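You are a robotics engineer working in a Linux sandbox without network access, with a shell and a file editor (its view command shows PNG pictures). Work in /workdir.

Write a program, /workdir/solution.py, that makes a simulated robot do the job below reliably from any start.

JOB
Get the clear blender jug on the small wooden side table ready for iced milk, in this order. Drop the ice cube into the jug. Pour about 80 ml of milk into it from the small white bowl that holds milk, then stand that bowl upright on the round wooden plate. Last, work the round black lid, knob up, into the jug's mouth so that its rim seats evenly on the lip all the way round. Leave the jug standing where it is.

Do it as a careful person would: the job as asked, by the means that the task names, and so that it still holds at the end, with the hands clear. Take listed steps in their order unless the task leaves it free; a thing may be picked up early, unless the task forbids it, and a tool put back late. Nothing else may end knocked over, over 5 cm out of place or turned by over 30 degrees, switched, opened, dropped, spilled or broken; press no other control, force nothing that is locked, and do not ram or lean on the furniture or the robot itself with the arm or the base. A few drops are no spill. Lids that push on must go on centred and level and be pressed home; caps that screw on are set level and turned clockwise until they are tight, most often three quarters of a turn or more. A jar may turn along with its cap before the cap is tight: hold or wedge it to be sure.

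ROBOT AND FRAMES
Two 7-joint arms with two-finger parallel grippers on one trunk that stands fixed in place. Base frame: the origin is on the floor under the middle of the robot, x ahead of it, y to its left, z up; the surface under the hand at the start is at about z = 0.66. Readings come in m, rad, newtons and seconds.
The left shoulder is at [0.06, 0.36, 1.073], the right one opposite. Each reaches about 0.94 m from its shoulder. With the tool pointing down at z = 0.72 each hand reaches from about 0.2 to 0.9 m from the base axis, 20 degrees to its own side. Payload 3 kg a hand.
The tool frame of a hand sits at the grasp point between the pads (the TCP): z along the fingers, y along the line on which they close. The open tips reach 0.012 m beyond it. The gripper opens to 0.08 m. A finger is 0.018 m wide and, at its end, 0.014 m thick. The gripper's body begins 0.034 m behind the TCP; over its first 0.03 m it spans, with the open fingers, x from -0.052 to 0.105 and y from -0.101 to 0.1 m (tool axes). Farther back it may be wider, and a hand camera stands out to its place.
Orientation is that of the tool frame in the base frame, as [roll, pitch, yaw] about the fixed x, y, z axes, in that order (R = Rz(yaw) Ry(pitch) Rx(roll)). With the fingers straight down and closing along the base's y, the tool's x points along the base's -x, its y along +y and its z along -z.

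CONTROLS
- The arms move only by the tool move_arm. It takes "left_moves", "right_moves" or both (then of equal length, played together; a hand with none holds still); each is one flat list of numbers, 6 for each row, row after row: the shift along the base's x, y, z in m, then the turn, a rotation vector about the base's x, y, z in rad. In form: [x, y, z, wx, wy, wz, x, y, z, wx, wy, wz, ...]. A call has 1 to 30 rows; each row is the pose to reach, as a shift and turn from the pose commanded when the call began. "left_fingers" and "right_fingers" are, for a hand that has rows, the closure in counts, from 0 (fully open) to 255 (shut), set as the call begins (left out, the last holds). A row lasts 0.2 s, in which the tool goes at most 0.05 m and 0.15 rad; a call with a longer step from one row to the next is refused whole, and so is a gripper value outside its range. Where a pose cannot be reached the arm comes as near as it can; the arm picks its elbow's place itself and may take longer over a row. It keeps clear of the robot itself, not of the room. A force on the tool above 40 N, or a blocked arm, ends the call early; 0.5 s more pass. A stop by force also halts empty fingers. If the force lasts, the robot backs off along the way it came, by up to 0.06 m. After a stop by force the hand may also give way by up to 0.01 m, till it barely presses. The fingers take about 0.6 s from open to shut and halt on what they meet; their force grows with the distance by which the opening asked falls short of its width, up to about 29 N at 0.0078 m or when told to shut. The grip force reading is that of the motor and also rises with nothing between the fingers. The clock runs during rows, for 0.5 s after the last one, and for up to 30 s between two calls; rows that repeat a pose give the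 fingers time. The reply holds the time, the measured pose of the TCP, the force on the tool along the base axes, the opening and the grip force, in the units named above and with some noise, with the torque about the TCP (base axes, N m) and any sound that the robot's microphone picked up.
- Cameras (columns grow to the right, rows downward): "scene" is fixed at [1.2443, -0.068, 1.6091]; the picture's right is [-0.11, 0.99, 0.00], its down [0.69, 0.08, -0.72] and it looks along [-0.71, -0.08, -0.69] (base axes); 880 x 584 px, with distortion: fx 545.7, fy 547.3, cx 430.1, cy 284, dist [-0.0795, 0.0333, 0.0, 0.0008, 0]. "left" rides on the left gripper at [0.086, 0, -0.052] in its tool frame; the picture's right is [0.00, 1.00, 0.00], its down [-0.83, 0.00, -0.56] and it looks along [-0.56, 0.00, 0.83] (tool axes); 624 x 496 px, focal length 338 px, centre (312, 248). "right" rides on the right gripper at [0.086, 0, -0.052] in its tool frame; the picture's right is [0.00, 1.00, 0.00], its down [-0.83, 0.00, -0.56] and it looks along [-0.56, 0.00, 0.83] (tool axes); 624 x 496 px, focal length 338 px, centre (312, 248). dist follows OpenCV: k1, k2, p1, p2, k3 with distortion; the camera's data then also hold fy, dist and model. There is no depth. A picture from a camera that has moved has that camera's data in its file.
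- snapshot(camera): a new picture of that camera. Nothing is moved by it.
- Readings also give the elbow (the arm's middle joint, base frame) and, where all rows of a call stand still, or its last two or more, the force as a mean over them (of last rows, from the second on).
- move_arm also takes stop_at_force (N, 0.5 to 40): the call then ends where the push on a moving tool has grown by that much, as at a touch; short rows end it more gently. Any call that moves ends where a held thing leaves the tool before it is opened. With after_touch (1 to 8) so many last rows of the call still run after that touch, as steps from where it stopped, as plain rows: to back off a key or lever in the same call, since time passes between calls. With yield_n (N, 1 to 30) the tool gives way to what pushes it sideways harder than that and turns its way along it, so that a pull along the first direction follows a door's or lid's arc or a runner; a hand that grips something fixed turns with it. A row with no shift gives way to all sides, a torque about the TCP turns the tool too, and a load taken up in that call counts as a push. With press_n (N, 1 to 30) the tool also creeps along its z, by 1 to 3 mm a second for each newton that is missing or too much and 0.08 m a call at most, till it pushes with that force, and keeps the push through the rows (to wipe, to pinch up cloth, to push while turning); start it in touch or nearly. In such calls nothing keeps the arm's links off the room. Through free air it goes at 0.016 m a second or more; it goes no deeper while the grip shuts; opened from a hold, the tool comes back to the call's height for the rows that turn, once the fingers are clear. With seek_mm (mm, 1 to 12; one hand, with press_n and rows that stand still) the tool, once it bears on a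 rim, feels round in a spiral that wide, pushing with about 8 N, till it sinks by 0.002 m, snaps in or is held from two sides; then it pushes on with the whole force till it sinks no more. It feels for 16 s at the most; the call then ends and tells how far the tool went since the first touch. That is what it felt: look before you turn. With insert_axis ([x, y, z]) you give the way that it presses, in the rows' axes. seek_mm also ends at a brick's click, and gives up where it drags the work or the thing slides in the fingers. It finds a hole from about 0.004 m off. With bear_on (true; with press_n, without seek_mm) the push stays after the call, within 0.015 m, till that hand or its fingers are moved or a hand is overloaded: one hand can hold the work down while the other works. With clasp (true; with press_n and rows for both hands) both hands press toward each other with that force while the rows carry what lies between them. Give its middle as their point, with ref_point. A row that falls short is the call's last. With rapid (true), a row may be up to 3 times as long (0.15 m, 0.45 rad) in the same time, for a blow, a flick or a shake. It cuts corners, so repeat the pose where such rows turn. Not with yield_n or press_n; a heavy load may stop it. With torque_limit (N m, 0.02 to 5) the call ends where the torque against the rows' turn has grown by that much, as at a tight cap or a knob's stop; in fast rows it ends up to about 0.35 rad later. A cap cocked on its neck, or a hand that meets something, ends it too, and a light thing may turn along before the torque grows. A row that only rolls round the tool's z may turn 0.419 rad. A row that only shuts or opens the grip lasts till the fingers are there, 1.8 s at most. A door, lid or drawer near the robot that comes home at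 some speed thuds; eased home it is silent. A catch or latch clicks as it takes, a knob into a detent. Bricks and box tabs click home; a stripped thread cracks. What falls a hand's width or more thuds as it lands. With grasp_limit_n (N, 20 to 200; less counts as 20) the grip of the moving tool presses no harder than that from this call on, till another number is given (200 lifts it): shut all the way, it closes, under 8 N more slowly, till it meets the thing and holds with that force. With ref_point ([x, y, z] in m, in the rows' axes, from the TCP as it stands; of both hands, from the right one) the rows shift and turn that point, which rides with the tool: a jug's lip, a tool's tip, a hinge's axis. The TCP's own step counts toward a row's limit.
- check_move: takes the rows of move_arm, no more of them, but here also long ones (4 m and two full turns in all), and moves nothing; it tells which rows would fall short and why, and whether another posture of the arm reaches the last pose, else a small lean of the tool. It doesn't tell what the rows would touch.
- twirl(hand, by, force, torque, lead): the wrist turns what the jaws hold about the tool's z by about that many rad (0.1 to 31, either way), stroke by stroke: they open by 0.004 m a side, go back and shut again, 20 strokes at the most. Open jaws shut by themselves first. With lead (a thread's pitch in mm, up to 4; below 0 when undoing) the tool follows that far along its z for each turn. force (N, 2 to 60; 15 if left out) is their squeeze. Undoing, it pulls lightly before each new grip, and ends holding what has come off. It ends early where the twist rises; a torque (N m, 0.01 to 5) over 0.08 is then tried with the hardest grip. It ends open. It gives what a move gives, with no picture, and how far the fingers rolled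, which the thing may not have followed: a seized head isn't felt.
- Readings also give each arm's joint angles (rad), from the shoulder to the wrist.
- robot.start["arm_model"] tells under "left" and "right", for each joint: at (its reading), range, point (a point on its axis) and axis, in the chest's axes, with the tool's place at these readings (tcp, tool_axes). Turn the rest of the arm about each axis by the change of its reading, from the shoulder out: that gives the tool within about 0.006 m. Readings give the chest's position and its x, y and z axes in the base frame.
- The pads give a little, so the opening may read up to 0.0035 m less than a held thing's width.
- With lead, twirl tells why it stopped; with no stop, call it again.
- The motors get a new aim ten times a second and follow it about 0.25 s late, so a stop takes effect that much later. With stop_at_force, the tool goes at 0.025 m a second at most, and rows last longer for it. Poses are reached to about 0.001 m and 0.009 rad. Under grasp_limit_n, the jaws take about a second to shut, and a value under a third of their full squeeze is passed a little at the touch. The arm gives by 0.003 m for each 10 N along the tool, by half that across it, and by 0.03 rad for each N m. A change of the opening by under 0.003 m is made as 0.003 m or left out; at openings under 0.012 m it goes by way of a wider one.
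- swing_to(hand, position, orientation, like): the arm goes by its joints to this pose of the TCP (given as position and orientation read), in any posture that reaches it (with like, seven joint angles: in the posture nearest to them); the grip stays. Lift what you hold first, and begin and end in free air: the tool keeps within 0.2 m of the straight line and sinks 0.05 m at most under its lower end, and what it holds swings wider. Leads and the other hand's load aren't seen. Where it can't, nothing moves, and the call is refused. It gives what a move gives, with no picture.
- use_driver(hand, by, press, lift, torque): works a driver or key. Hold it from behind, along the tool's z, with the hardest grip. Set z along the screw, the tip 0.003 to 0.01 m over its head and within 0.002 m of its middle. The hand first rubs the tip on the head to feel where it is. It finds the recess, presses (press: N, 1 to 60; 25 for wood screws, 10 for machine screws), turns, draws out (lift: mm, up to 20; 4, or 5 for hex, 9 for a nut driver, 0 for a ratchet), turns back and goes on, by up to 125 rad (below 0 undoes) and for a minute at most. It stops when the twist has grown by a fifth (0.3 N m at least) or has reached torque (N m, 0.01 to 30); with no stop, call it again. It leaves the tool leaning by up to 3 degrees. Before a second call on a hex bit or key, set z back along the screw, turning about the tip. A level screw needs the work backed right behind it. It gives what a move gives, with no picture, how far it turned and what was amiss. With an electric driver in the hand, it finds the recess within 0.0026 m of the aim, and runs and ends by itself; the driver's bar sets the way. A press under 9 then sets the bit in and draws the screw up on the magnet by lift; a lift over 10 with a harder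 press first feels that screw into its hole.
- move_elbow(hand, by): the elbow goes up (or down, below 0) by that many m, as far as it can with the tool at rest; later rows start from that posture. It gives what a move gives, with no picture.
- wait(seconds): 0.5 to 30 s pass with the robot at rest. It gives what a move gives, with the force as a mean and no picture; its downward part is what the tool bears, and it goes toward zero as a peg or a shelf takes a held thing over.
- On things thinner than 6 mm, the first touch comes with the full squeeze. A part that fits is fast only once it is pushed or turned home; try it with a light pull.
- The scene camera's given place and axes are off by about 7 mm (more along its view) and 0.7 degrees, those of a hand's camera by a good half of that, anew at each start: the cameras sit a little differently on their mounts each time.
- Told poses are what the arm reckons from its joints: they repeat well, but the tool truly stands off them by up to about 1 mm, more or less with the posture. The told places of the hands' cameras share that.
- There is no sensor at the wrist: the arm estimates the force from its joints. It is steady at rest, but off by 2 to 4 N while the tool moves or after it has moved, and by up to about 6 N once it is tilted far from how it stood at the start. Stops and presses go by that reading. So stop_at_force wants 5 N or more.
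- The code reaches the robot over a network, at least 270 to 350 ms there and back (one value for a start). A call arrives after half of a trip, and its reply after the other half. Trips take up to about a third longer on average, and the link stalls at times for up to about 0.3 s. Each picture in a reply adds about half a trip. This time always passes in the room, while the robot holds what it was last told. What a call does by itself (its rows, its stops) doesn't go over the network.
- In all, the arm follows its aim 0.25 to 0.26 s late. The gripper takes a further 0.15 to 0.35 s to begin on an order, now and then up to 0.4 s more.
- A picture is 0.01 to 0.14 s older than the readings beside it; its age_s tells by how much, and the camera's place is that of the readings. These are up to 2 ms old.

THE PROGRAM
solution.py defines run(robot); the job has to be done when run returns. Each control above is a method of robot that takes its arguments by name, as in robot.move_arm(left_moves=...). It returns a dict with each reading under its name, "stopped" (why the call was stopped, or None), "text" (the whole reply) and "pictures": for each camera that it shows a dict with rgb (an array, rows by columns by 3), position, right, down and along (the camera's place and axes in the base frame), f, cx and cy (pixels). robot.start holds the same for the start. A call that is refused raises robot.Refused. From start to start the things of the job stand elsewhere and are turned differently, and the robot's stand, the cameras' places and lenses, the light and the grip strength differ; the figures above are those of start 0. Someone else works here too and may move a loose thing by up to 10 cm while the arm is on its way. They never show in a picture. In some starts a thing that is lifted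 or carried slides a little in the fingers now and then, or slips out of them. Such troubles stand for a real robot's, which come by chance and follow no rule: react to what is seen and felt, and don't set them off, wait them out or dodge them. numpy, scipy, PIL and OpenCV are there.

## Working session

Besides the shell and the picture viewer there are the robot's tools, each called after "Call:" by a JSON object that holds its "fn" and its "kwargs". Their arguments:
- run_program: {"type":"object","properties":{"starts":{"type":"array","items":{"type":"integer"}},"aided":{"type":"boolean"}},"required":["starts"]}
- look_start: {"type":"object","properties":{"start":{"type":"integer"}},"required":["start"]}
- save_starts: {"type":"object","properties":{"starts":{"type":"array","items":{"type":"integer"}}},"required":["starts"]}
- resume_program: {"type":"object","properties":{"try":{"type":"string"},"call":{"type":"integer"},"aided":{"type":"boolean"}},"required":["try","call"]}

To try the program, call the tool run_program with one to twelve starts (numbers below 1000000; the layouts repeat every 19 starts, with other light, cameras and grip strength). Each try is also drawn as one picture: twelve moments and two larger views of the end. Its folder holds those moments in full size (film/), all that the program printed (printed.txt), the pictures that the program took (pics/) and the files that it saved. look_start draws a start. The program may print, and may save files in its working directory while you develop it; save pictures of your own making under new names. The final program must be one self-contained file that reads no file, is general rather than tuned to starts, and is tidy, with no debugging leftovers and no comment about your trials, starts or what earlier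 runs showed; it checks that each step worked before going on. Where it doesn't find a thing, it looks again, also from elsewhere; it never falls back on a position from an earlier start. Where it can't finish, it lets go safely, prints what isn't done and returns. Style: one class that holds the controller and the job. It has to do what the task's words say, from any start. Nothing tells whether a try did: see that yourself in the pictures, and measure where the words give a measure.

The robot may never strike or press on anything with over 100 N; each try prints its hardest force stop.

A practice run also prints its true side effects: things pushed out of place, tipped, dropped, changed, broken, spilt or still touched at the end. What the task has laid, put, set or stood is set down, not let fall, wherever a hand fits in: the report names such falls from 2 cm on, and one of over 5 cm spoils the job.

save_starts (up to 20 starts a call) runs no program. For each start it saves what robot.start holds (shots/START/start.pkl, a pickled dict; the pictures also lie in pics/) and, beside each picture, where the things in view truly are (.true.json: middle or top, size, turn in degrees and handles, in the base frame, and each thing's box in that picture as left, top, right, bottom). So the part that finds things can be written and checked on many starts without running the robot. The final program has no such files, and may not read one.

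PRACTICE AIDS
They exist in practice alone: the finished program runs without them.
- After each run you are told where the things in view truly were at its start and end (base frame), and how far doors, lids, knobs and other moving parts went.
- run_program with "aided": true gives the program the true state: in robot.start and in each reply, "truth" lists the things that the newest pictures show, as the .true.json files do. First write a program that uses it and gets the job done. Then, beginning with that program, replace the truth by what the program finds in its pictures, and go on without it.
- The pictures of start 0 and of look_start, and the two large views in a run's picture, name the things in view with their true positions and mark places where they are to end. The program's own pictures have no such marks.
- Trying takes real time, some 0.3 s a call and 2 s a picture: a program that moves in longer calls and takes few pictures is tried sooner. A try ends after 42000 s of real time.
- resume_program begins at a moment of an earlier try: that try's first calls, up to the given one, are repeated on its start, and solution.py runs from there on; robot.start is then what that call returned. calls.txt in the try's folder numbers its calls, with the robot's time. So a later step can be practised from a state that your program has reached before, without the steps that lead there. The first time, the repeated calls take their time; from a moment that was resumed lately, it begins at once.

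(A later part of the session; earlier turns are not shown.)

View /workdir/v/a.png

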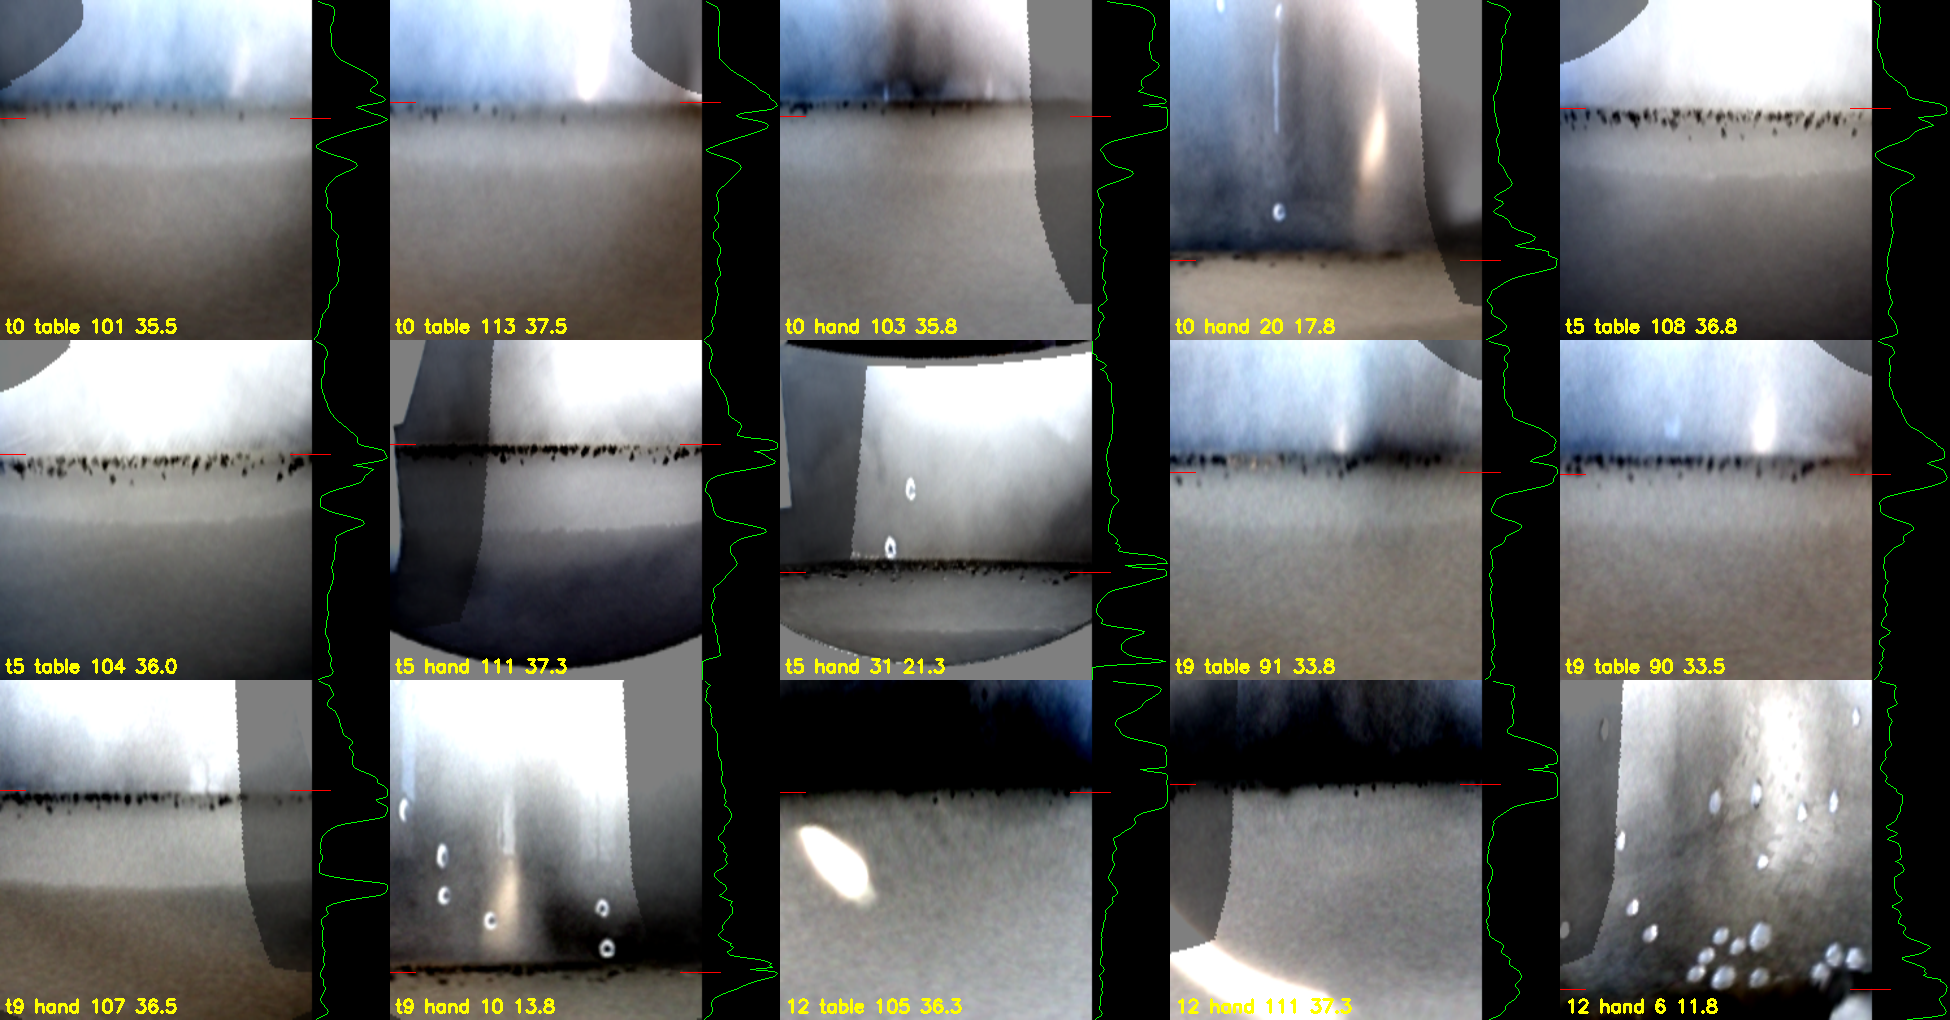

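```bash
cd /workdir/dev && ls && wc -l p*.py && cat p0_head.py p1_see.py
```

```text
base.py
cal.pkl
e1.py
e2.py
e3.py
e4.py
e5.py
e6.py
e7.py
e7b.py
ed.py
iktest.py
lay.pkl
lay.py
m1.py
mk.py
mont.py
mp.py
p0_head.py
p1_see.py
p2_see.py
p3_plan.py
p4_move.py
p5_job.py
pinch.py
prof.py
rep.py
show.py
slides.py
t_all.py
t_cal.py
t_dims.py
t_dims2.py
t_edge.py
t_milk.py
t_plan.py
tap.py
   74 p0_head.py
  259 p1_see.py
  148 p2_see.py
  213 p3_plan.py
  142 p4_move.py
  196 p5_job.py
   12 pinch.py
   17 prof.py
 1061 total
"""Get a blender jug ready for iced milk: ice in, 80 ml of milk in, bowl onto the plate, lid on."""
import cv2
import numpy as np
from scipy import ndimage
from scipy.optimize import least_squares, minimize
from scipy.spatial.transform import Rotation


class IcedMilk:
    """Finds the things with the cameras, plans the arms' paths and does the job.

    A pose is [x, y, z, yaw, lean about x, lean about y] of a tool that points down when the angles
    are zero. A thing's foot is the middle of its underside. A step that goes wrong raises
    RuntimeError; the hands are then freed, the table is searched anew and the step is tried again.
    """

    HANDS = ("left", "right")
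    SIDE = {"left": 1.0, "right": -1.0}
    OTHER = {"left": "right", "right": "left"}
    UP = np.array([0.0, 0.0, 1.0])
    DOWN = np.diag([-1.0, 1.0, -1.0])
    TABLE_Z = 0.66
    MILK_ML = 80.0

    # Round things as outlines, each a stack of (radius, height above the foot) in m.
    OUTLINES = {
        "plate": [[(0.11, 0.0173)]],
        "lid": [[(0.0737, 0.021), (0.0737, 0.014)]],
        "bowl": [[(0.052, 0.0524), (0.0412, 0.0243), (0.0213, 0.0)]],
        "jug": [[(0.0285, 0.026)], [(0.07, 0.205)]],
    }
    KNOB, POOL = (0.023, 0.036), (0.048, 0.038)
    HANDLE = ((0.085, 0.078), (0.105, 0.09), (0.11, 0.11), (0.11, 0.135), (0.11, 0.16), (0.1, 0.172), (0.082, 0.176))
    ICE = np.array([0.030, 0.030, 0.028])
    BOWL_INSIDE = ((0.008, 0.0255, 0.0527), (0.020, 0.0389, 0.0493))
    BOWL_RADIUS, BOWL_HEIGHT, BOWL_SLOPE = 0.052, 0.0524, 0.34
    JUG_HEIGHT, LID_SEAT, PLATE_FLOOR = 0.205, 0.1933, 0.018

    # What the arms keep clear of, as upright cylinders (radius, height).
    BODIES = {
        "plate": [(0.111, 0.018)],
        "lid": [(0.075, 0.026), (0.027, 0.052)],
        "bowl": [(0.053, 0.054)],
        "jug": [(0.07, 0.207)],
        "ice": [(0.022, 0.028)],
        "gourd": [(0.092, 0.125), (0.058, 0.215)],
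    }
    # The opening with which each thing is approached, and the least and most that it reads when held.
    OPENINGS = {"ice": (0.056, 0.021, 0.044), "bowl": (0.025, 0.001, 0.01), "lid": (0.08, 0.042, 0.057)}

    # The map of the work area: its corner, cell size and number of cells along x and y.
    MAP_CORNER, CELL, MAP_SHAPE = np.array([0.14, -0.70]), 0.002, (480, 700)

    # Views of the left camera, mirrored for the right: x and y looked at, distance, heading, slope.
    SURVEY = ((0.52, 0.22, 0.6, 0.0, 1.57), (0.8, 0.22, 0.58, 0.0, 1.2), (0.58, 0.1, 0.8, -1.25, 0.8),
              (0.5, 0.3, 0.45, 0.9, 1.65), (0.55, 0.05, 0.55, -1.3, 1.0))
    REST = SURVEY[2]
    CRUISE = 0.33
    YAWS = np.radians(np.arange(-270, 271, 22.5))
    LEAST_ROOM, AMPLE_ROOM = 0.008, 0.028

    def __init__(self, robot):
        self.robot, self.readings = robot, robot.start
        self.models = {hand: {key: np.array(value) for key, value in robot.start["arm_model"][hand].items()}
                       for hand in self.HANDS}
        self.shoulders = {hand: self.models[hand]["point"][1] + robot.start["chest position"] for hand in self.HANDS}
        self.mounts = {camera: np.zeros(6) for camera in self.HANDS + ("scene",)}
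        self.calibrated = self.jug_known = False
        self.top, self.table = self.TABLE_Z, np.ones(self.MAP_SHAPE, bool)
        self.things, self.turns = {}, {}
        self.rest_joints = {}
        self.held = self.holder = self.grip = self.first_grip = self.slide = None
        self.milk_at_first = None

    # ------------------------------------------------------------------ geometry

    @staticmethod
    def turn(vector):
        return cv2.Rodrigues(np.asarray(vector, float))[0]

    @staticmethod
    def turn_of(matrix):
        return cv2.Rodrigues(matrix)[0].ravel()

    @staticmethod
    def heading(angle):
        return np.stack([np.cos(angle), np.sin(angle), np.zeros_like(angle)], -1)

    @staticmethod
    def wrap(angle, period=2 * np.pi):
        return (angle + period / 2) % period - period / 2

    @staticmethod
    def box(low, high, spacing=1.0):
        sides = [np.linspace(a, b, int(np.ceil(abs(b - a) / spacing)) + 1) for a, b in zip(low, high)]
        return np.stack(np.meshgrid(*sides), -1).reshape(-1, 3)

    def righting(self, axis):
        """The shortest turn that makes this axis point up."""
        about = np.cross(axis, self.UP)
        sine = np.linalg.norm(about)
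        return about * np.arctan2(sine, axis[2]) / max(sine, 1e-9)

    def axes(self, pose):
        return self.turn(pose[3] * self.UP) @ self.turn((pose[4], pose[5], 0)) @ self.DOWN

    def make_pose(self, place, axes, near_yaw):
        lean = self.righting(axes[2] @ self.DOWN)
        level = axes @ self.DOWN @ self.turn(-lean)
        return np.r_[place, near_yaw + self.wrap(np.arctan2(level[1, 0], level[0, 0]) - near_yaw), lean[:2]]

    @staticmethod
    def shifted(pose, shift):
        return np.r_[pose[:3] + shift, pose[3:]]

    def backed(self, pose, distance):
        return self.shifted(pose, -distance * self.axes(pose)[:, 2])

    def raised(self, pose):
        return self.shifted(pose, max(0, self.top + self.CRUISE - pose[2]) * self.UP)

    # ------------------------------------------------------------------ pictures

    def look(self, camera):
        """A new picture with its log colours and a mask of what the fingers do not hide."""
        view = dict(self.robot.snapshot(camera=camera)["pictures"][camera], camera=camera)
        view["log"] = np.log(cv2.GaussianBlur(view["rgb"].astype(np.float32), (0, 0), 0.8) + 10)
        clear = np.zeros(view["rgb"].shape[:2], np.uint8)
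        clear[3:-3, 3:-3] = 1
        if camera in self.HANDS:
            pose, half = self.pose(camera), self.width(camera) / 2
            finger = np.vstack([self.box((-0.013, half - 0.004, 0.016), (0.013, half + 0.019, 0.016)),
                                self.box((-0.015, half - 0.004, -0.034), (0.015, half + 0.034, -0.034))])
            for side in (-1, 1):
                pixels = self.project(view, pose[:3] + (finger * (1, side, 1)) @ self.axes(pose).T)
                cv2.fillConvexPoly(clear, cv2.convexHull(pixels.astype(np.int32)), 0)
            clear[-25:] = 0
        view["clear"] = clear.astype(np.float32)
        return view

    def camera_pose(self, view):
        """Place and axes of the camera, corrected by how it truly sits on its mount."""
        mount = self.mounts[view["camera"]]
        axes = np.array([view["right"], view["down"], view["along"]]).T
        return view["position"] + axes @ mount[:3], axes @ self.turn(mount[3:])

    def project(self, view, points):
        place, axes = self.camera_pose(view)
        local = (points - place) @ axes
        flat = np.clip(local[..., :2] / np.maximum(local[..., 2:], 1e-3), -3, 3)
        if view.get("dist") is not None:
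            k1, k2, p1, p2, k3 = view["dist"][:5]
            x, y = flat[..., 0], flat[..., 1]
            r2 = np.minimum(x * x + y * y, 2.0)
            gain = 1 + r2 * (k1 + r2 * (k2 + r2 * k3))
            flat = np.stack([x * gain + 2 * p1 * x * y + p2 * (r2 + 2 * x * x),
                             y * gain + 2 * p2 * x * y + p1 * (r2 + 2 * y * y)], -1)
        return flat * (view["f"], view.get("fy", view["f"])) + (view["cx"] - 0.5, view["cy"] - 0.5)

    @staticmethod
    def sample(image, pixels):
        grid = pixels.astype(np.float32).reshape(-1, pixels.shape[-2], 2)
        return cv2.remap(image, grid, None, cv2.INTER_LINEAR).reshape(pixels.shape[:-1] + image.shape[2:])

    def map_pixels(self, view, height):
        """Where each cell of the map, at this height above the table, lies in the picture."""
        cells = np.moveaxis(np.indices(self.MAP_SHAPE)[:, ::4, ::4] + 1.5, 0, -1)
        points = np.dstack([self.MAP_CORNER + cells * self.CELL, np.full(cells.shape[:2], self.top + height)])
        return cv2.resize(self.project(view, points).astype(np.float32), self.MAP_SHAPE[::-1])

    def map_peak(self, score):
        cell = np.unravel_index(np.argmax(score), score.shape)
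        return np.append(self.MAP_CORNER + np.array(cell) * self.CELL, self.top), score[cell]

    def map_distance(self, place):
        x, y = np.ogrid[:self.MAP_SHAPE[0], :self.MAP_SHAPE[1]]
        return np.hypot(self.MAP_CORNER[0] + x * self.CELL - place[0], self.MAP_CORNER[1] + y * self.CELL - place[1])

    def tones(self, view):
        """How far each pixel is table wood, pale, yellowish or black, judged against the table's colour."""
        if "tones" not in view:
            log = view["log"]
            pixels = self.map_pixels(view, 0)[::6, ::6]
            seen = self.sample(log, pixels)[(self.sample(view["clear"], pixels) > 0.5) & self.table[::6, ::6]]
            seen = seen if len(seen) > 50 else log[::8, ::8].reshape(-1, 3)
            redness = (seen[:, 0] - seen[:, 1]) * (seen[:, 1] - seen[:, 2] > -0.1)
            red, green, blue = np.moveaxis(log - np.median(seen[redness >= np.percentile(redness, 75)], 0), -1, 0)
            view["tones"] = {
                "wood": np.clip((red - blue + 0.4) / 0.15, 0, 1) * np.clip((0.6 - green) / 0.2, 0, 1),
                "pale": np.clip((blue - 0.35) / 0.5, 0, 1) * np.clip((blue - red - 0.15) / 0.2, 0, 1),
                "yellow": np.clip((red - blue + 0.4) / 0.15, 0, 1) * np.clip((green - red - 0.08) / 0.08, 0, 1),
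                "black": np.clip((-0.1 - red) / 0.4, 0, 1) * np.clip((blue - red - 0.2) / 0.2, 0, 1),
            }
        return view["tones"]

    # ------------------------------------------------------------------ round things

    def ring_map(self, view, radius, height):
        """For each cell: how well the picture's edges follow a level ring round it, and how much of it shows."""
        pixels = self.map_pixels(view, height)
        flat = cv2.GaussianBlur(self.sample(view["log"], pixels), (0, 0), 0.7)
        clear = cv2.erode(np.floor(self.sample(view["clear"], pixels)), np.ones((5, 5)))
        gx, gy = cv2.Sobel(flat, -1, 0, 1) / 8, cv2.Sobel(flat, -1, 1, 0) / 8
        xx, yy, xy = (gx * gx).mean(2), (gy * gy).mean(2), (gx * gy).mean(2)
        weight = clear / (xx + yy + 0.025 ** 2)
        size = int(radius / self.CELL) + 3
        x, y = np.mgrid[-size:size + 1, -size:size + 1]
        ring = np.exp(-(np.hypot(x, y) - radius / self.CELL) ** 2)
        ring, twice = ring / ring.sum(), 2 * np.arctan2(y, x)
        layers = (((xx - yy) * weight, np.cos(twice)), (2 * xy * weight, np.sin(twice)), (clear, 1))
        along, across, shown = (cv2.filter2D(a, -1, ring * b, borderType=cv2.BORDER_CONSTANT) for a, b in layers)
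        return (along + across) / np.maximum(shown, 0.6), shown

    def round_map(self, view, name):
        """For each cell: how much it looks as if this round thing stood there, and how much of it would show."""
        rings = [outline[0] for outline in self.OUTLINES[name]]
        maps = [self.ring_map(view, *ring) for ring in rings]
        score, shown = np.mean(maps, 0)
        if name == "jug" and self.milk_at_first is not None:
            score = 0.7 * maps[1][0] + 0.3 * self.ring_map(view, *self.POOL)[0]
        if name == "lid":
            score = 0.7 * score + 0.3 * self.ring_map(view, *self.KNOB)[0]
        if name == "bowl":
            pale = self.sample(self.tones(view)["pale"], self.map_pixels(view, rings[0][1]))
            score = score * np.minimum(1, cv2.blur(pale, (37, 37)) / 0.8) ** 2
        return score, shown

    def outline(self, view, rings, foot, axes):
        """Points of a stack of rings that form its outline in the picture, with their pixels and normals."""
        around = self.heading(np.linspace(0, 2 * np.pi, 120, endpoint=False))
        points = np.array([radius * around + height * self.UP for radius, height in rings])
        pixels = self.project(view, foot + points @ axes.T)
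        normals = (np.roll(pixels, 1, 1) - np.roll(pixels, -1, 1))[..., ::-1] * (1, -1)
        normals /= np.linalg.norm(normals, axis=-1, keepdims=True) + 1e-9
        normals *= np.sign(((pixels - pixels.mean(1, keepdims=True)) * normals).sum(-1, keepdims=True))
        pick = np.argmax((pixels * normals[0]).sum(-1), 0), np.arange(len(around))
        return points[pick], pixels[pick], normals[pick]

    def edges(self, view, outlines, foot, axes, reach):
        """The strongest edge within reach pixels of each outline point: model points, pixels, normals."""
        points, pixels, normals = map(np.vstack, zip(*(self.outline(view, o, foot, axes) for o in outlines)))
        steps = np.arange(-reach - 1, reach + 1.1, 0.25)
        lines = pixels[:, None] + steps[:, None] * normals[:, None]
        sideways = normals[:, None, ::-1] * (1, -1)
        profile = sum(self.sample(view["log"], lines + shift * sideways) for shift in (-2, -1, 0, 1, 2)) / 5
        tone, warmth = np.exp(profile / 2) / 5, profile[..., 0] - profile[..., 2]
        slope = 0.2 * np.tanh(5 * np.linalg.norm(tone[:, 8:] - tone[:, :-8], axis=-1))
        if outlines[-1] in self.OUTLINES["jug"] + self.OUTLINES["lid"]:
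            # These are greyer than what is behind them, which tells their edges from highlights.
            slope += warmth[:, 8:] - warmth[:, :-8]
        best = np.argmax(slope * np.exp(-0.5 * (steps[4:-4] / reach) ** 2), 1)
        good = (self.sample(view["clear"], lines).min(1) > 0.99) & (slope.max(1) > 0.05)
        good &= (best > 0) & (best < slope.shape[1] - 1)
        return points[good], (pixels + steps[best + 4, None] * normals)[good], normals[good]

    def fit(self, view, outlines, pose_of, spread, reaches):
        """Fit outlines to the picture's edges.

        pose_of turns parameters (zero at first, likely within spread) into a foot and axes.
        Returns the parameters, the share of the outline that lies on an edge, and those edges.
        """
        def misses(scaled):
            foot, axes = pose_of(scaled * spread)
            return ((self.project(view, foot + points @ axes.T) - pixels) * normals).sum(1)

        spread = np.array(spread)
        found = np.zeros(len(spread))
        for reach in reaches:
            points, pixels, normals = self.edges(view, outlines, *pose_of(found * spread), reach)
            found = least_squares(lambda v: np.append(misses(v), 0.3 * v), found,
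                                  loss="cauchy", f_scale=reach / 4, max_nfev=20).x
        near = np.abs(misses(found)) < 0.6 * reaches[-1]
        return found * spread, near.sum() / (120 * len(outlines)), (points[near], pixels[near], normals[near])

    def fit_standing(self, view, outlines, foot):
        """Refine where a round thing stands: its foot, the share of its outline that fits, and the edges."""
        distance = np.linalg.norm(foot + outlines[-1][0][1] * self.UP - view["position"])
        reaches = (12, 6, 3, 2) if distance < 0.3 else (6, 3, 2)
        shift, share, edges = self.fit(view, outlines, lambda v: (foot + v, np.eye(3)), [0.01, 0.01, 0.0005], reaches)
        return foot + shift, share, edges

    def fit_held(self, view, pose, slide):
        """Refine how far the held thing has shifted and turned in the tool frame since it was taken.

        Returns the share of its outline that fits, that slide, and the thing's foot and axes.
        """
        def pose_of(change):
            moved = self.axes(pose) @ self.turn((*(slide + change)[3:], 0))
            foot = pose[:3] + self.axes(pose) @ (slide + change)[:3] + moved @ self.first_grip[0]
            return foot, self.turn(-self.righting(moved @ self.first_grip[1]))

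        spread = [0.002, 0.0005, 0.002] + ([0.003, 0.02] if self.held == "bowl" else [0.0003, 0.0006])
        change, share, _ = self.fit(view, self.OUTLINES[self.held], pose_of, spread, (16, 8, 4, 3))
        return share, slide + change, *pose_of(change)

    def find_round(self, views, name, free):
        """Search the free cells of the map for a round thing; returns its sightings as (view, foot, edges)."""
        maps = [self.round_map(view, name) for view in views]
        agreed = sum(cv2.dilate(score, np.ones((13, 13))) * shown for score, shown in maps)
        agreed = cv2.blur(agreed / (sum(shown for _, shown in maps) + 0.7), (7, 7)) * free
        rough, _ = self.map_peak(agreed)
        self.dbg = agreed.max(), agreed[self.map_distance(rough) > 0.04].max()  #DBG
        sightings = []
        for view, (score, _) in zip(views, maps):
            foot, strength = self.map_peak(score * (self.map_distance(rough) < 0.035))
            if strength > 0.3:
                foot, share, edges = self.fit_standing(view, self.OUTLINES[name], foot)
                if share > 0.45:
                    sightings.append((view, foot, edges))
        return sightings

    def calibrate(self, sightings):
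        """Solve for the cameras' mounts, the table's height and the things' places from all sightings."""
        cameras, names = list(self.mounts), list(sightings)
        start = np.array([np.median([foot[:2] for _, foot, _ in sightings[name]], 0) for name in names])
        spread = np.array([[0.003] * 3 + [0.006] * 3] * len(cameras))
        spread[cameras.index("scene")] *= 2.5

        def misses(values):
            self.mounts.update(zip(cameras, values[:spread.size].reshape(-1, 6) * spread))
            self.top = self.TABLE_Z + 0.001 * values[spread.size]
            result = [0.6 * values[:spread.size + 1]]
            for name, xy in zip(names, start + 0.005 * values[spread.size + 1:].reshape(-1, 2)):
                self.things[name] = np.append(xy, self.top)
                for view, _, (points, pixels, normals) in sightings[name]:
                    result.append(0.5 * ((self.project(view, self.things[name] + points) - pixels) * normals).sum(1))
            return np.concatenate(result)

        values = np.zeros(spread.size + 1 + start.size)
        for loss in ("soft_l1", "cauchy"):
            values = least_squares(misses, values, loss=loss, max_nfev=20).x
        return misses(values)
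```

```bash
cd /workdir/dev && cat p2_see.py p3_plan.py
```

```text
    # ------------------------------------------------------------------ table, gourd, handle, ice

    def tone_map(self, views, tone, height):
        """The mean of a tone over the views that show each cell, at this height above the table."""
        total, count = 0, 0.2
        for view in views:
            pixels = self.map_pixels(view, height)
            clear = self.sample(view["clear"], pixels)
            total, count = total + clear * self.sample(self.tones(view)[tone], pixels), count + clear
        return total / count

    def find_table(self, views):
        """The cells of the map that the table top covers."""
        wood = (self.tone_map(views, "wood", 0) > 0.6).astype(np.uint8)
        count, labels, stats, _ = cv2.connectedComponentsWithStats(
            cv2.morphologyEx(wood, cv2.MORPH_OPEN, np.ones((9, 9))))
        if count < 2:
            return np.ones(self.MAP_SHAPE, bool)
        main = labels == 1 + np.argmax(stats[1:, cv2.CC_STAT_AREA])
        linked, _ = ndimage.label(self.tone_map(views, "wood", 0) > 0.25)
        top = (labels > 0) & (linked == np.median(linked[main]))
        corners = cv2.boxPoints(cv2.minAreaRect(cv2.findNonZero(top.astype(np.uint8))))
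        return cv2.fillConvexPoly(np.zeros_like(wood), np.round(corners).astype(np.int32), 1) > 0

    def find_gourd(self, views):
        """Where the tall yellowish gourd stands, or None."""
        score = 0
        for radius, height in ((0.08, 0.06), (0.07, 0.09), (0.04, 0.155)):
            disc = cv2.getStructuringElement(cv2.MORPH_ELLIPSE, (int(radius / self.CELL) * 2 + 1,) * 2)
            score = score + cv2.filter2D(self.tone_map(views, "yellow", height) ** 2, -1, disc / disc.sum()) / 3
        if "plate" in self.things:
            score = score * (self.map_distance(self.things["plate"]) > 0.14)
        foot, strength = self.map_peak(score * self.table)
        self.dbg = strength  #DBG
        return foot if strength > 0.15 else None

    def find_handle(self, views):
        """The direction in which the jug's black handle points."""
        angles = np.radians(np.arange(0, 360, 2.0))
        points = self.things["jug"] + np.array([r * self.heading(angles) + z * self.UP for r, z in self.HANDLE])
        beside = 0.02 * self.heading(angles + np.pi / 2)
        score = 0
        for view in views:
            on, left, right = (self.project(view, points + shift * beside) for shift in (0, -1, 1))
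            black = self.tones(view)["black"]
            contrast = self.sample(black, on) - (self.sample(black, left) + self.sample(black, right)) / 2
            score = score + (contrast * self.sample(view["clear"], on)).mean(0)
        self.dbg = score  #DBG
        return angles[np.argmax(ndimage.gaussian_filter1d(score, 1.5, mode="wrap"))]

    def ice_map(self, view):
        """For each cell: how much it looks like a small pale thing on a darker ground, and whether it shows."""
        pixels = self.map_pixels(view, self.ICE[2] / 2)
        blue = self.sample(view["log"][..., 2], pixels)
        core = cv2.blur(cv2.erode(blue, np.ones((5, 5))), (7, 7))
        smooth = cv2.blur(blue, (5, 5))
        around = np.round(self.heading(np.arange(12) * np.pi / 6)[:, :2] * 0.036 / self.CELL).astype(int)
        ground = np.sort([np.roll(smooth, shift, (0, 1)) for shift in around], 0)[8]
        pale = cv2.blur(self.sample(self.tones(view)["pale"], pixels), (11, 11))
        return np.clip((core - ground) / 0.8, 0, 1) * pale, self.sample(view["clear"], pixels)

    def fit_ice(self, views, foot):
        """Match the cube's outline near foot; returns its foot, its turn and how well it matches."""
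        corners = (np.indices((2, 2, 2)).reshape(3, -1).T - (0.5, 0.5, 0)) * self.ICE * 0.96
        patches = []
        for view in views:
            pixels = self.project(view, foot + 2.2 * corners - (0, 0, 0.6 * self.ICE[2]))
            low, high = pixels.min(0), pixels.max(0)
            grid = np.dstack(np.meshgrid(*np.linspace(low, high, 48).T))
            patches.append((view, grid, (self.sample(self.tones(view)["pale"], grid) - 0.5)
                            * self.sample(view["clear"], grid), (high - low).mean() / 48))

        def match(x, y, angle):
            points = foot + (x, y, 0) + corners @ self.turn(angle * self.UP).T
            total = area = 0
            for view, grid, pale, soft in patches:
                hull = cv2.convexHull(self.project(view, points).astype(np.float32))[:, 0]
                normals = (np.roll(hull, -1, 0) - hull)[:, ::-1] * (-1, 1)
                normals /= np.linalg.norm(normals, axis=1, keepdims=True) + 1e-9
                inside = np.clip((grid @ normals.T - (hull * normals).sum(1)).min(-1) / (2 * soft) + 0.5, 0, 1)
                total, area = total + (inside * pale).sum(), area + inside.sum()
            return total, 2 * total / (area + 1e-6)

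        angle = max(np.radians(np.arange(0, 90, 10)), key=lambda a: match(0, 0, a)[0])
        simplex = (0, 0, angle) + np.vstack([np.zeros(3), np.diag([0.004, 0.004, 0.3])])
        x, y, angle = minimize(lambda v: -match(*v)[0], simplex[0], method="Nelder-Mead",
                               options={"initial_simplex": simplex, "maxfev": 90}).x
        return foot + (x, y, 0), angle, match(x, y, angle)[1]

    def find_ice(self, views):
        """Search the table for the ice cube; returns its foot and turn, or None."""
        maps = [self.ice_map(view) for view in views]
        score = sum(s * shown for s, shown in maps) / (sum(shown for _, shown in maps) + 0.15 * len(views))
        for name, radius in (("jug", 0.058), ("bowl", 0.045), ("lid", 0.075), ("gourd", 0.07), ("plate", 0.0)):
            if name in self.things:
                score = score * (self.map_distance(self.things[name]) >= radius)
        foot, strength = self.map_peak(cv2.GaussianBlur(score, (0, 0), 2) * self.table)
        self.dbg = (strength,)  #DBG
        if strength < 0.3:
            return None
        near = self.map_distance(foot) < 0.005
        plain = [view for view, (s, shown) in zip(views, maps) if (s * shown)[near].max() > 0.9 * strength]
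        foot, angle, match = self.fit_ice(plain, foot)
        self.dbg = (strength, match, (score * self.table)[self.map_distance(foot) > 0.03].max())  #DBG
        return (foot, angle) if match > 0.4 else None

    def find_all(self, views, wanted):
        """Find the table and what stands on it, and learn from that how the cameras sit on their mounts."""
        self.table = self.find_table(views)
        self.things, sightings = {"jug": self.things["jug"]} if self.jug_known else {}, {}
        for name in [name for name in self.OUTLINES if name not in self.things]:
            free = self.table.copy()
            for other, foot in self.things.items():
                if (name, other) != ("bowl", "plate"):
                    free &= self.map_distance(foot) > self.BODIES[other][0][0] + 0.02
            seen = self.find_round(views, name, free)
            if seen:
                self.things[name], sightings[name] = np.median([foot for _, foot, _ in seen], 0), seen
        if "jug" in sightings:
            if not self.calibrated:
                self.calibrate(sightings)
            self.turns["jug"] = self.find_handle(views)
        gourd = self.find_gourd(views)
        if gourd is not None:
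            self.things["gourd"] = gourd
        ice = self.find_ice(views) if "ice" in wanted else None
        if ice is not None:
            self.things["ice"], self.turns["ice"] = ice

    def find_milk(self, view, foot, axis):
        """The ml of milk in the bowl, from the line where it meets the far wall."""
        axes = self.turn(-self.righting(axis))
        eye = (self.camera_pose(view)[0] - foot) @ axes
        around = self.heading(np.arctan2(-eye[1], -eye[0]) + np.linspace(-0.9, 0.9, 240))
        levels = np.arange(0.008, 0.0505, 0.00025)
        radii = np.interp(levels, *self.BOWL_INSIDE)
        heights = levels[:, None] - radii[:, None] * (around @ axes[2]) / axes[2, 2]
        wall = np.interp(heights, *self.BOWL_INSIDE)[..., None] * around + heights[..., None] * self.UP
        pixels = self.project(view, foot + wall @ axes.T)
        at_rim = wall + (eye - wall) * ((self.BOWL_HEIGHT - heights) / (eye[2] - heights))[..., None]
        shown = np.floor(self.sample(view["clear"], pixels)) * (np.linalg.norm(at_rim[..., :2], axis=-1) < 0.046)
        colours = cv2.GaussianBlur(self.sample(view["log"], pixels), (0, 0), 5, sigmaY=1.2)
        slope = np.linalg.norm(np.gradient(colours, axis=0), axis=-1)
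        score = (np.minimum(slope, 4 * np.median(slope)) * shown).sum(1) / np.maximum(shown.sum(1), 80)
        line = np.argmax(ndimage.gaussian_filter1d(score, 2))
        self.dbg = levels[line], score, self.sample(view["rgb"], pixels), shown  #DBG
        return 1e6 * np.pi * 0.00025 * (radii[:line] ** 2).sum()

    # ------------------------------------------------------------------ planning

    def arm(self, hand, joints):
        """Place and axes of the tool, and a point and the axis of each joint, at these joint angles."""
        model = self.models[hand]
        turned, shift = np.array(self.readings["chest axes"]).T, np.array(self.readings["chest position"])
        points, pivots = [], []
        for axis, point, angle in zip(model["axis"], model["point"], joints - model["at"]):
            points.append(turned @ point + shift)
            pivots.append(turned @ axis)
            step = self.turn(axis * angle)
            turned, shift = turned @ step, shift + turned @ (point - step @ point)
        return turned @ model["tcp"] + shift, turned @ model["tool_axes"].T, np.array(points), np.array(pivots)

    def hand_shape(self, name, grip=None):
        """Points in the tool frame that fill the gripper's body, and its fingers with what they hold."""
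        body = [self.box((-0.026, -0.095, -0.095), (0.026, 0.095, -0.04), 0.028),
                self.box((-0.046, -0.018, -0.095), (0.108, 0.018, -0.04), 0.028)]
        half = self.OPENINGS[name][0] / 2
        tips = [self.box((-0.004, -half - out, z), (0.004, half + out, z)) for out, z in ((0.008, 0.006), (0.018, -0.02))]
        if grip is not None and name in self.OUTLINES:
            around = self.heading(np.arange(16) * np.pi / 8)
            axes = self.axes(self.upright(grip, np.zeros(3), 0))
            tips += [grip[0] + (radius * around + height * self.UP) @ axes for radius, height in self.OUTLINES[name][0]]
        return np.vstack(body), np.vstack(tips)

    def obstacles(self, but):
        """Rows of x, y, radius and top for all things but these, the jug's handle and the robot's stand."""
        rows = [(*foot[:2], radius, foot[2] + height) for name, foot in self.things.items() if name not in but
                for radius, height in self.BODIES[name]]
        rows += [(*(self.things["jug"] + out * self.heading(self.turns["jug"]))[:2], 0.016, self.top + 0.187)
                 for out in (0.085, 0.106)]
        return np.array(rows + [(-9.83, 0, 10, 0.745)])

    def room(self, pose, shape, obstacles, links=np.zeros((0, 3))):
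        """The least distance that the hand at this pose, and these points along its arm, keep from things."""
        body, tips = (pose[:3] + points @ self.axes(pose).T for points in shape)
        points = np.vstack([links, body, tips])
        thickness = np.where(np.arange(len(points)) < len(links), 0.065, 0.006)
        out = np.linalg.norm(points[:, None, :2] - obstacles[:, :2], axis=-1) - obstacles[:, 2]
        over = points[:, 2:] - obstacles[:, 3]
        gaps = np.hypot(np.maximum(out, 0), np.maximum(over, 0)).min(1) - thickness
        return min(self.AMPLE_ROOM, gaps.min(), body[:, 2].min() - self.top - 0.006)

    @staticmethod
    def progress(path):
        """How many rows at full pace it takes to reach each pose of a path."""
        steps = np.diff(path, axis=0)
        rows = np.maximum(np.linalg.norm(steps[:, :3], axis=1) / 0.045, np.linalg.norm(steps[:, 3:], axis=1) / 0.12)
        return np.r_[0, np.cumsum(rows + 1e-6)]

    def along(self, path, shares):
        progress = self.progress(path)
        return np.array([np.interp(shares * progress[-1], progress, column) for column in np.transpose(path)]).T

    def way(self, hand, poses):
        """The poses, led up to from where the hand is by a way above all things."""
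        here = self.pose(hand)
        if np.linalg.norm(here[:2] - poses[0][:2]) < 0.035 and np.linalg.norm(here[3:] - poses[0][3:]) < 0.5:
            return list(poses)
        return [self.raised(here), self.raised(poses[0]), *poses]

    def trace(self, hand, poses, shape, obstacles):
        """Follow the way to the poses as the arm would: the least room left by things and by joint limits."""
        joints = np.array(self.readings[hand + "_joint angles"])
        low, high = self.models[hand]["range"].T.copy()
        low[3] = 0.68
        path = [self.pose(hand), *self.way(hand, poses)]
        progress, least = self.progress(path), np.inf
        rows = np.linspace(0, progress[-1], int(progress[-1]) + 3)[1:]
        for row, pose in zip(rows, self.along(path, rows / rows[-1])):
            for _ in range(3):
                place, axes, points, pivots = self.arm(hand, joints)
                miss = np.r_[pose[:3] - place, self.turn_of(self.axes(pose) @ axes.T)]
                rates = np.hstack([np.cross(pivots, place - points), pivots])
                joints = joints + rates @ np.linalg.solve(rates.T @ rates + 1e-5 * np.eye(6), miss)
            forearm = np.linspace(points[3], points[5], 7)
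            bulge = forearm[-3:] - 0.065 * self.SIDE[hand] * pivots[5]
            links = np.vstack([forearm, bulge, place - np.outer((0.15, 0.21), axes[:, 2])])
            slack = 0.15 * np.minimum(joints - low, high - joints).min() - np.linalg.norm(miss)
            if row >= progress[1]:
                least = min(least, slack, self.room(pose, shape, obstacles, links))
            if least < self.LEAST_ROOM:
                break
        return least

    def choose(self, options, shape, but):
        """Of options (cost, hand, poses): hand and poses with the most room less their cost, or None."""
        obstacles = self.obstacles(but)
        bounds = [self.room(poses[-1], shape, obstacles) - cost for cost, _, poses in options]
        best, chosen = -np.inf, None
        for index in np.argsort(bounds)[::-1]:
            cost, hand, poses = options[index]
            within = np.linalg.norm(self.backed(poses[-1], 0.207)[:3] - self.shoulders[hand]) < 0.81
            if within and bounds[index] > max(best, self.LEAST_ROOM - cost):
                room = self.trace(hand, poses, shape, obstacles)
                if room >= self.LEAST_ROOM and room - cost > best:
                    best, chosen = room - cost, (hand, poses)
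        return chosen

    def option(self, hand, poses, cost=0.0):
        """Poses for a hand with their cost, which grows with the reach and the twist of the wrist."""
        out = poses[-1][:2] - self.shoulders[hand][:2]
        twist = poses[-1][3] - np.arctan2(out[1], out[0]) + 0.4 * self.SIDE[hand]
        across = max(0, -self.SIDE[hand] * poses[-1][1] - 0.15)
        return cost + 0.01 * np.linalg.norm(out) + 0.002 * abs(twist) + 0.08 * across, hand, poses

    def grasps(self, name, hand):
        """The ways to take a thing; the last pose is the grasp."""
        foot, found = self.things[name], []
        if name == "ice":
            for yaw in self.YAWS:
                askew = abs(self.wrap(yaw, np.pi / 2))
                found += [(0.04 * askew + 0.04 * abs(lean), np.r_[foot + 0.018 * self.UP, yaw + self.turns[name], 0, lean])
                          for lean in np.linspace(-0.75, 0.75, 7) if askew < 0.5]
        elif name == "lid":
            found = [(0.1 * abs(lean), np.r_[foot + 0.0425 * self.UP, yaw, 0, lean])
                     for lean in (0, -0.25, 0.25) for yaw in self.YAWS]
        else:
            for yaw in self.YAWS[::2] + self.turns[name] if name in self.turns else self.YAWS:
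                for side in (-1, 1):
                    rim = foot + 0.0477 * side * self.heading(yaw + np.pi / 2) + self.BOWL_HEIGHT * self.UP
                    found.append((0, self.backed(np.r_[rim, yaw, -side * self.BOWL_SLOPE, 0], -0.012)))
        backs = (0.12, 0.055, 0) if name == "ice" else (0.055, 0)
        return [self.option(hand, [self.backed(pose, back) for back in backs], cost) for cost, pose in found]

    def grip_at(self, pose, foot, axis=UP):
        """Foot and axis of a thing in the frame of the tool at this pose."""
        return (foot - pose[:3]) @ self.axes(pose), axis @ self.axes(pose)

    def upright(self, grip, foot, yaw):
        """The pose in which the held thing is upright with its foot at this place."""
        pose = np.r_[foot, yaw, self.righting(grip[1] @ self.DOWN)[:2]]
        return self.shifted(pose, -self.axes(pose) @ grip[0])

    def pouring(self, grip, yaw, tilt):
        """The pose that tips the bowl away from the fingers, with its lip and underside over the jug's mouth."""
        level = self.upright(grip, np.zeros(3), yaw)
        ahead = self.heading(np.arctan2(-level[1], -level[0]))
        tip = self.turn(tilt * np.cross(self.UP, ahead))
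        above = np.interp(tilt, (0, 0.35, 0.7, 1.0), (0.041, 0.021, 0.001, -0.005))
        lip = self.things["jug"] + 0.034 * ahead + (self.JUG_HEIGHT + above) * self.UP
        from_lip = level[:3] - self.BOWL_RADIUS * ahead - self.BOWL_HEIGHT * self.UP
        return self.make_pose(lip + tip @ from_lip, tip @ self.axes(level), yaw)

    def deliveries(self, name, target, hand, grip):
        """The ways for a hand to bring the thing that it holds to the jug, the plate or a free spot."""
        if name == "ice" and target == "jug":
            mouth = self.things["jug"] + (self.JUG_HEIGHT - 0.012) * self.UP
            return [self.option(hand, [np.r_[mouth + 0.07 * abs(lean) * self.UP, yaw, 0, lean]], 0.05 * abs(lean))
                    for yaw in self.YAWS for lean in (0, -0.3, 0.3)]
        if name == "bowl" and target == "jug":
            return [self.option(hand, [self.pouring(grip, yaw, tilt) for tilt in (0, 0.45, 0.9)]) for yaw in self.YAWS]
        return [self.option(hand, [self.upright(grip, self.seat(target), yaw)]) for yaw in self.YAWS]

    def seat(self, target):
        """Where the foot of a thing rests on the jug, on the plate or at a free spot (x, y) of the table."""
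        if target in self.things:
            return self.things[target] + {"jug": self.LID_SEAT, "plate": self.PLATE_FLOOR}[target] * self.UP
        return np.r_[target, self.top]

    def plan_delivery(self, name, target, hand, grip):
        return self.choose(self.deliveries(name, target, hand, grip), self.hand_shape(name, grip), (name, target))

    def plan_grasp(self, name, targets):
        """Hand and poses to take a thing, if possible with a hand that also reaches the targets."""
        options = []
        for hand in self.HANDS:
            grasps = self.grasps(name, hand)
            grip = self.grip_at(min(grasps, key=lambda grasp: grasp[0])[2][-1], self.things[name])
            detour = sum(cost for target, cost in zip(targets, (1, 0.02))
                         if not self.plan_delivery(name, target, hand, grip))
            options += [(cost + detour, hand, poses) for cost, _, poses in grasps]
        return self.choose(options, self.hand_shape(name), (name,))

    def free_spots(self, name, hands):
        """Spots (x, y) of the table with room for this thing within reach of these hands, best first."""
        score = cv2.distanceTransform(np.pad(self.table, 1).astype(np.uint8), cv2.DIST_L2, 5)[1:-1, 1:-1] * self.CELL
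        for x, y, radius, _ in self.obstacles((name,)):
            score = np.minimum(score, self.map_distance((x, y)) - radius)
        score = np.minimum(score - self.BODIES[name][0][0], 0.08)
        score[score < 0.015] = -1
        reach = np.max([self.map_distance(self.shoulders[hand]) for hand in hands], 0)
        score -= 0.3 * np.maximum(reach - 0.68, 0) + 0.02 * self.map_distance(self.things[name])
        for _ in range(20):
            spot, merit = self.map_peak(score)
            if merit < -0.5:
                return
            score[self.map_distance(spot) < 0.04] = -1
            yield tuple(spot[:2])

    def plan_spot(self, hands):
        """A free spot where the held thing can be set down and be taken again by the last of these hands."""
        name, taken_from = self.held, self.things[self.held]
        for spot in list(self.free_spots(name, hands)):
            self.things[name] = self.seat(spot)
            good = (self.plan_delivery(name, spot, self.holder, self.grip)
                    and self.choose(self.grasps(name, hands[-1]), self.hand_shape(name), (name,)))
            self.things[name] = taken_from
            if good:
                return spot
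        raise RuntimeError(f"there is no free spot for the {name}")

    def viewpoint(self, target, distance, heading, slope):
        """The pose in which a hand's camera looks at the target from this distance and direction."""
        sight = np.cos(slope) * self.heading(heading) - np.sin(slope) * self.UP
        pose = np.r_[target - distance * sight, heading, 0, slope - 0.973]
        return self.shifted(pose, -self.axes(pose) @ (0.086, 0, -0.052))

    def survey_pose(self, hand, x, y, distance, heading, slope):
        side = self.SIDE[hand]
        return self.viewpoint(np.array([x, side * y, self.TABLE_Z]), distance, side * heading, slope)
```

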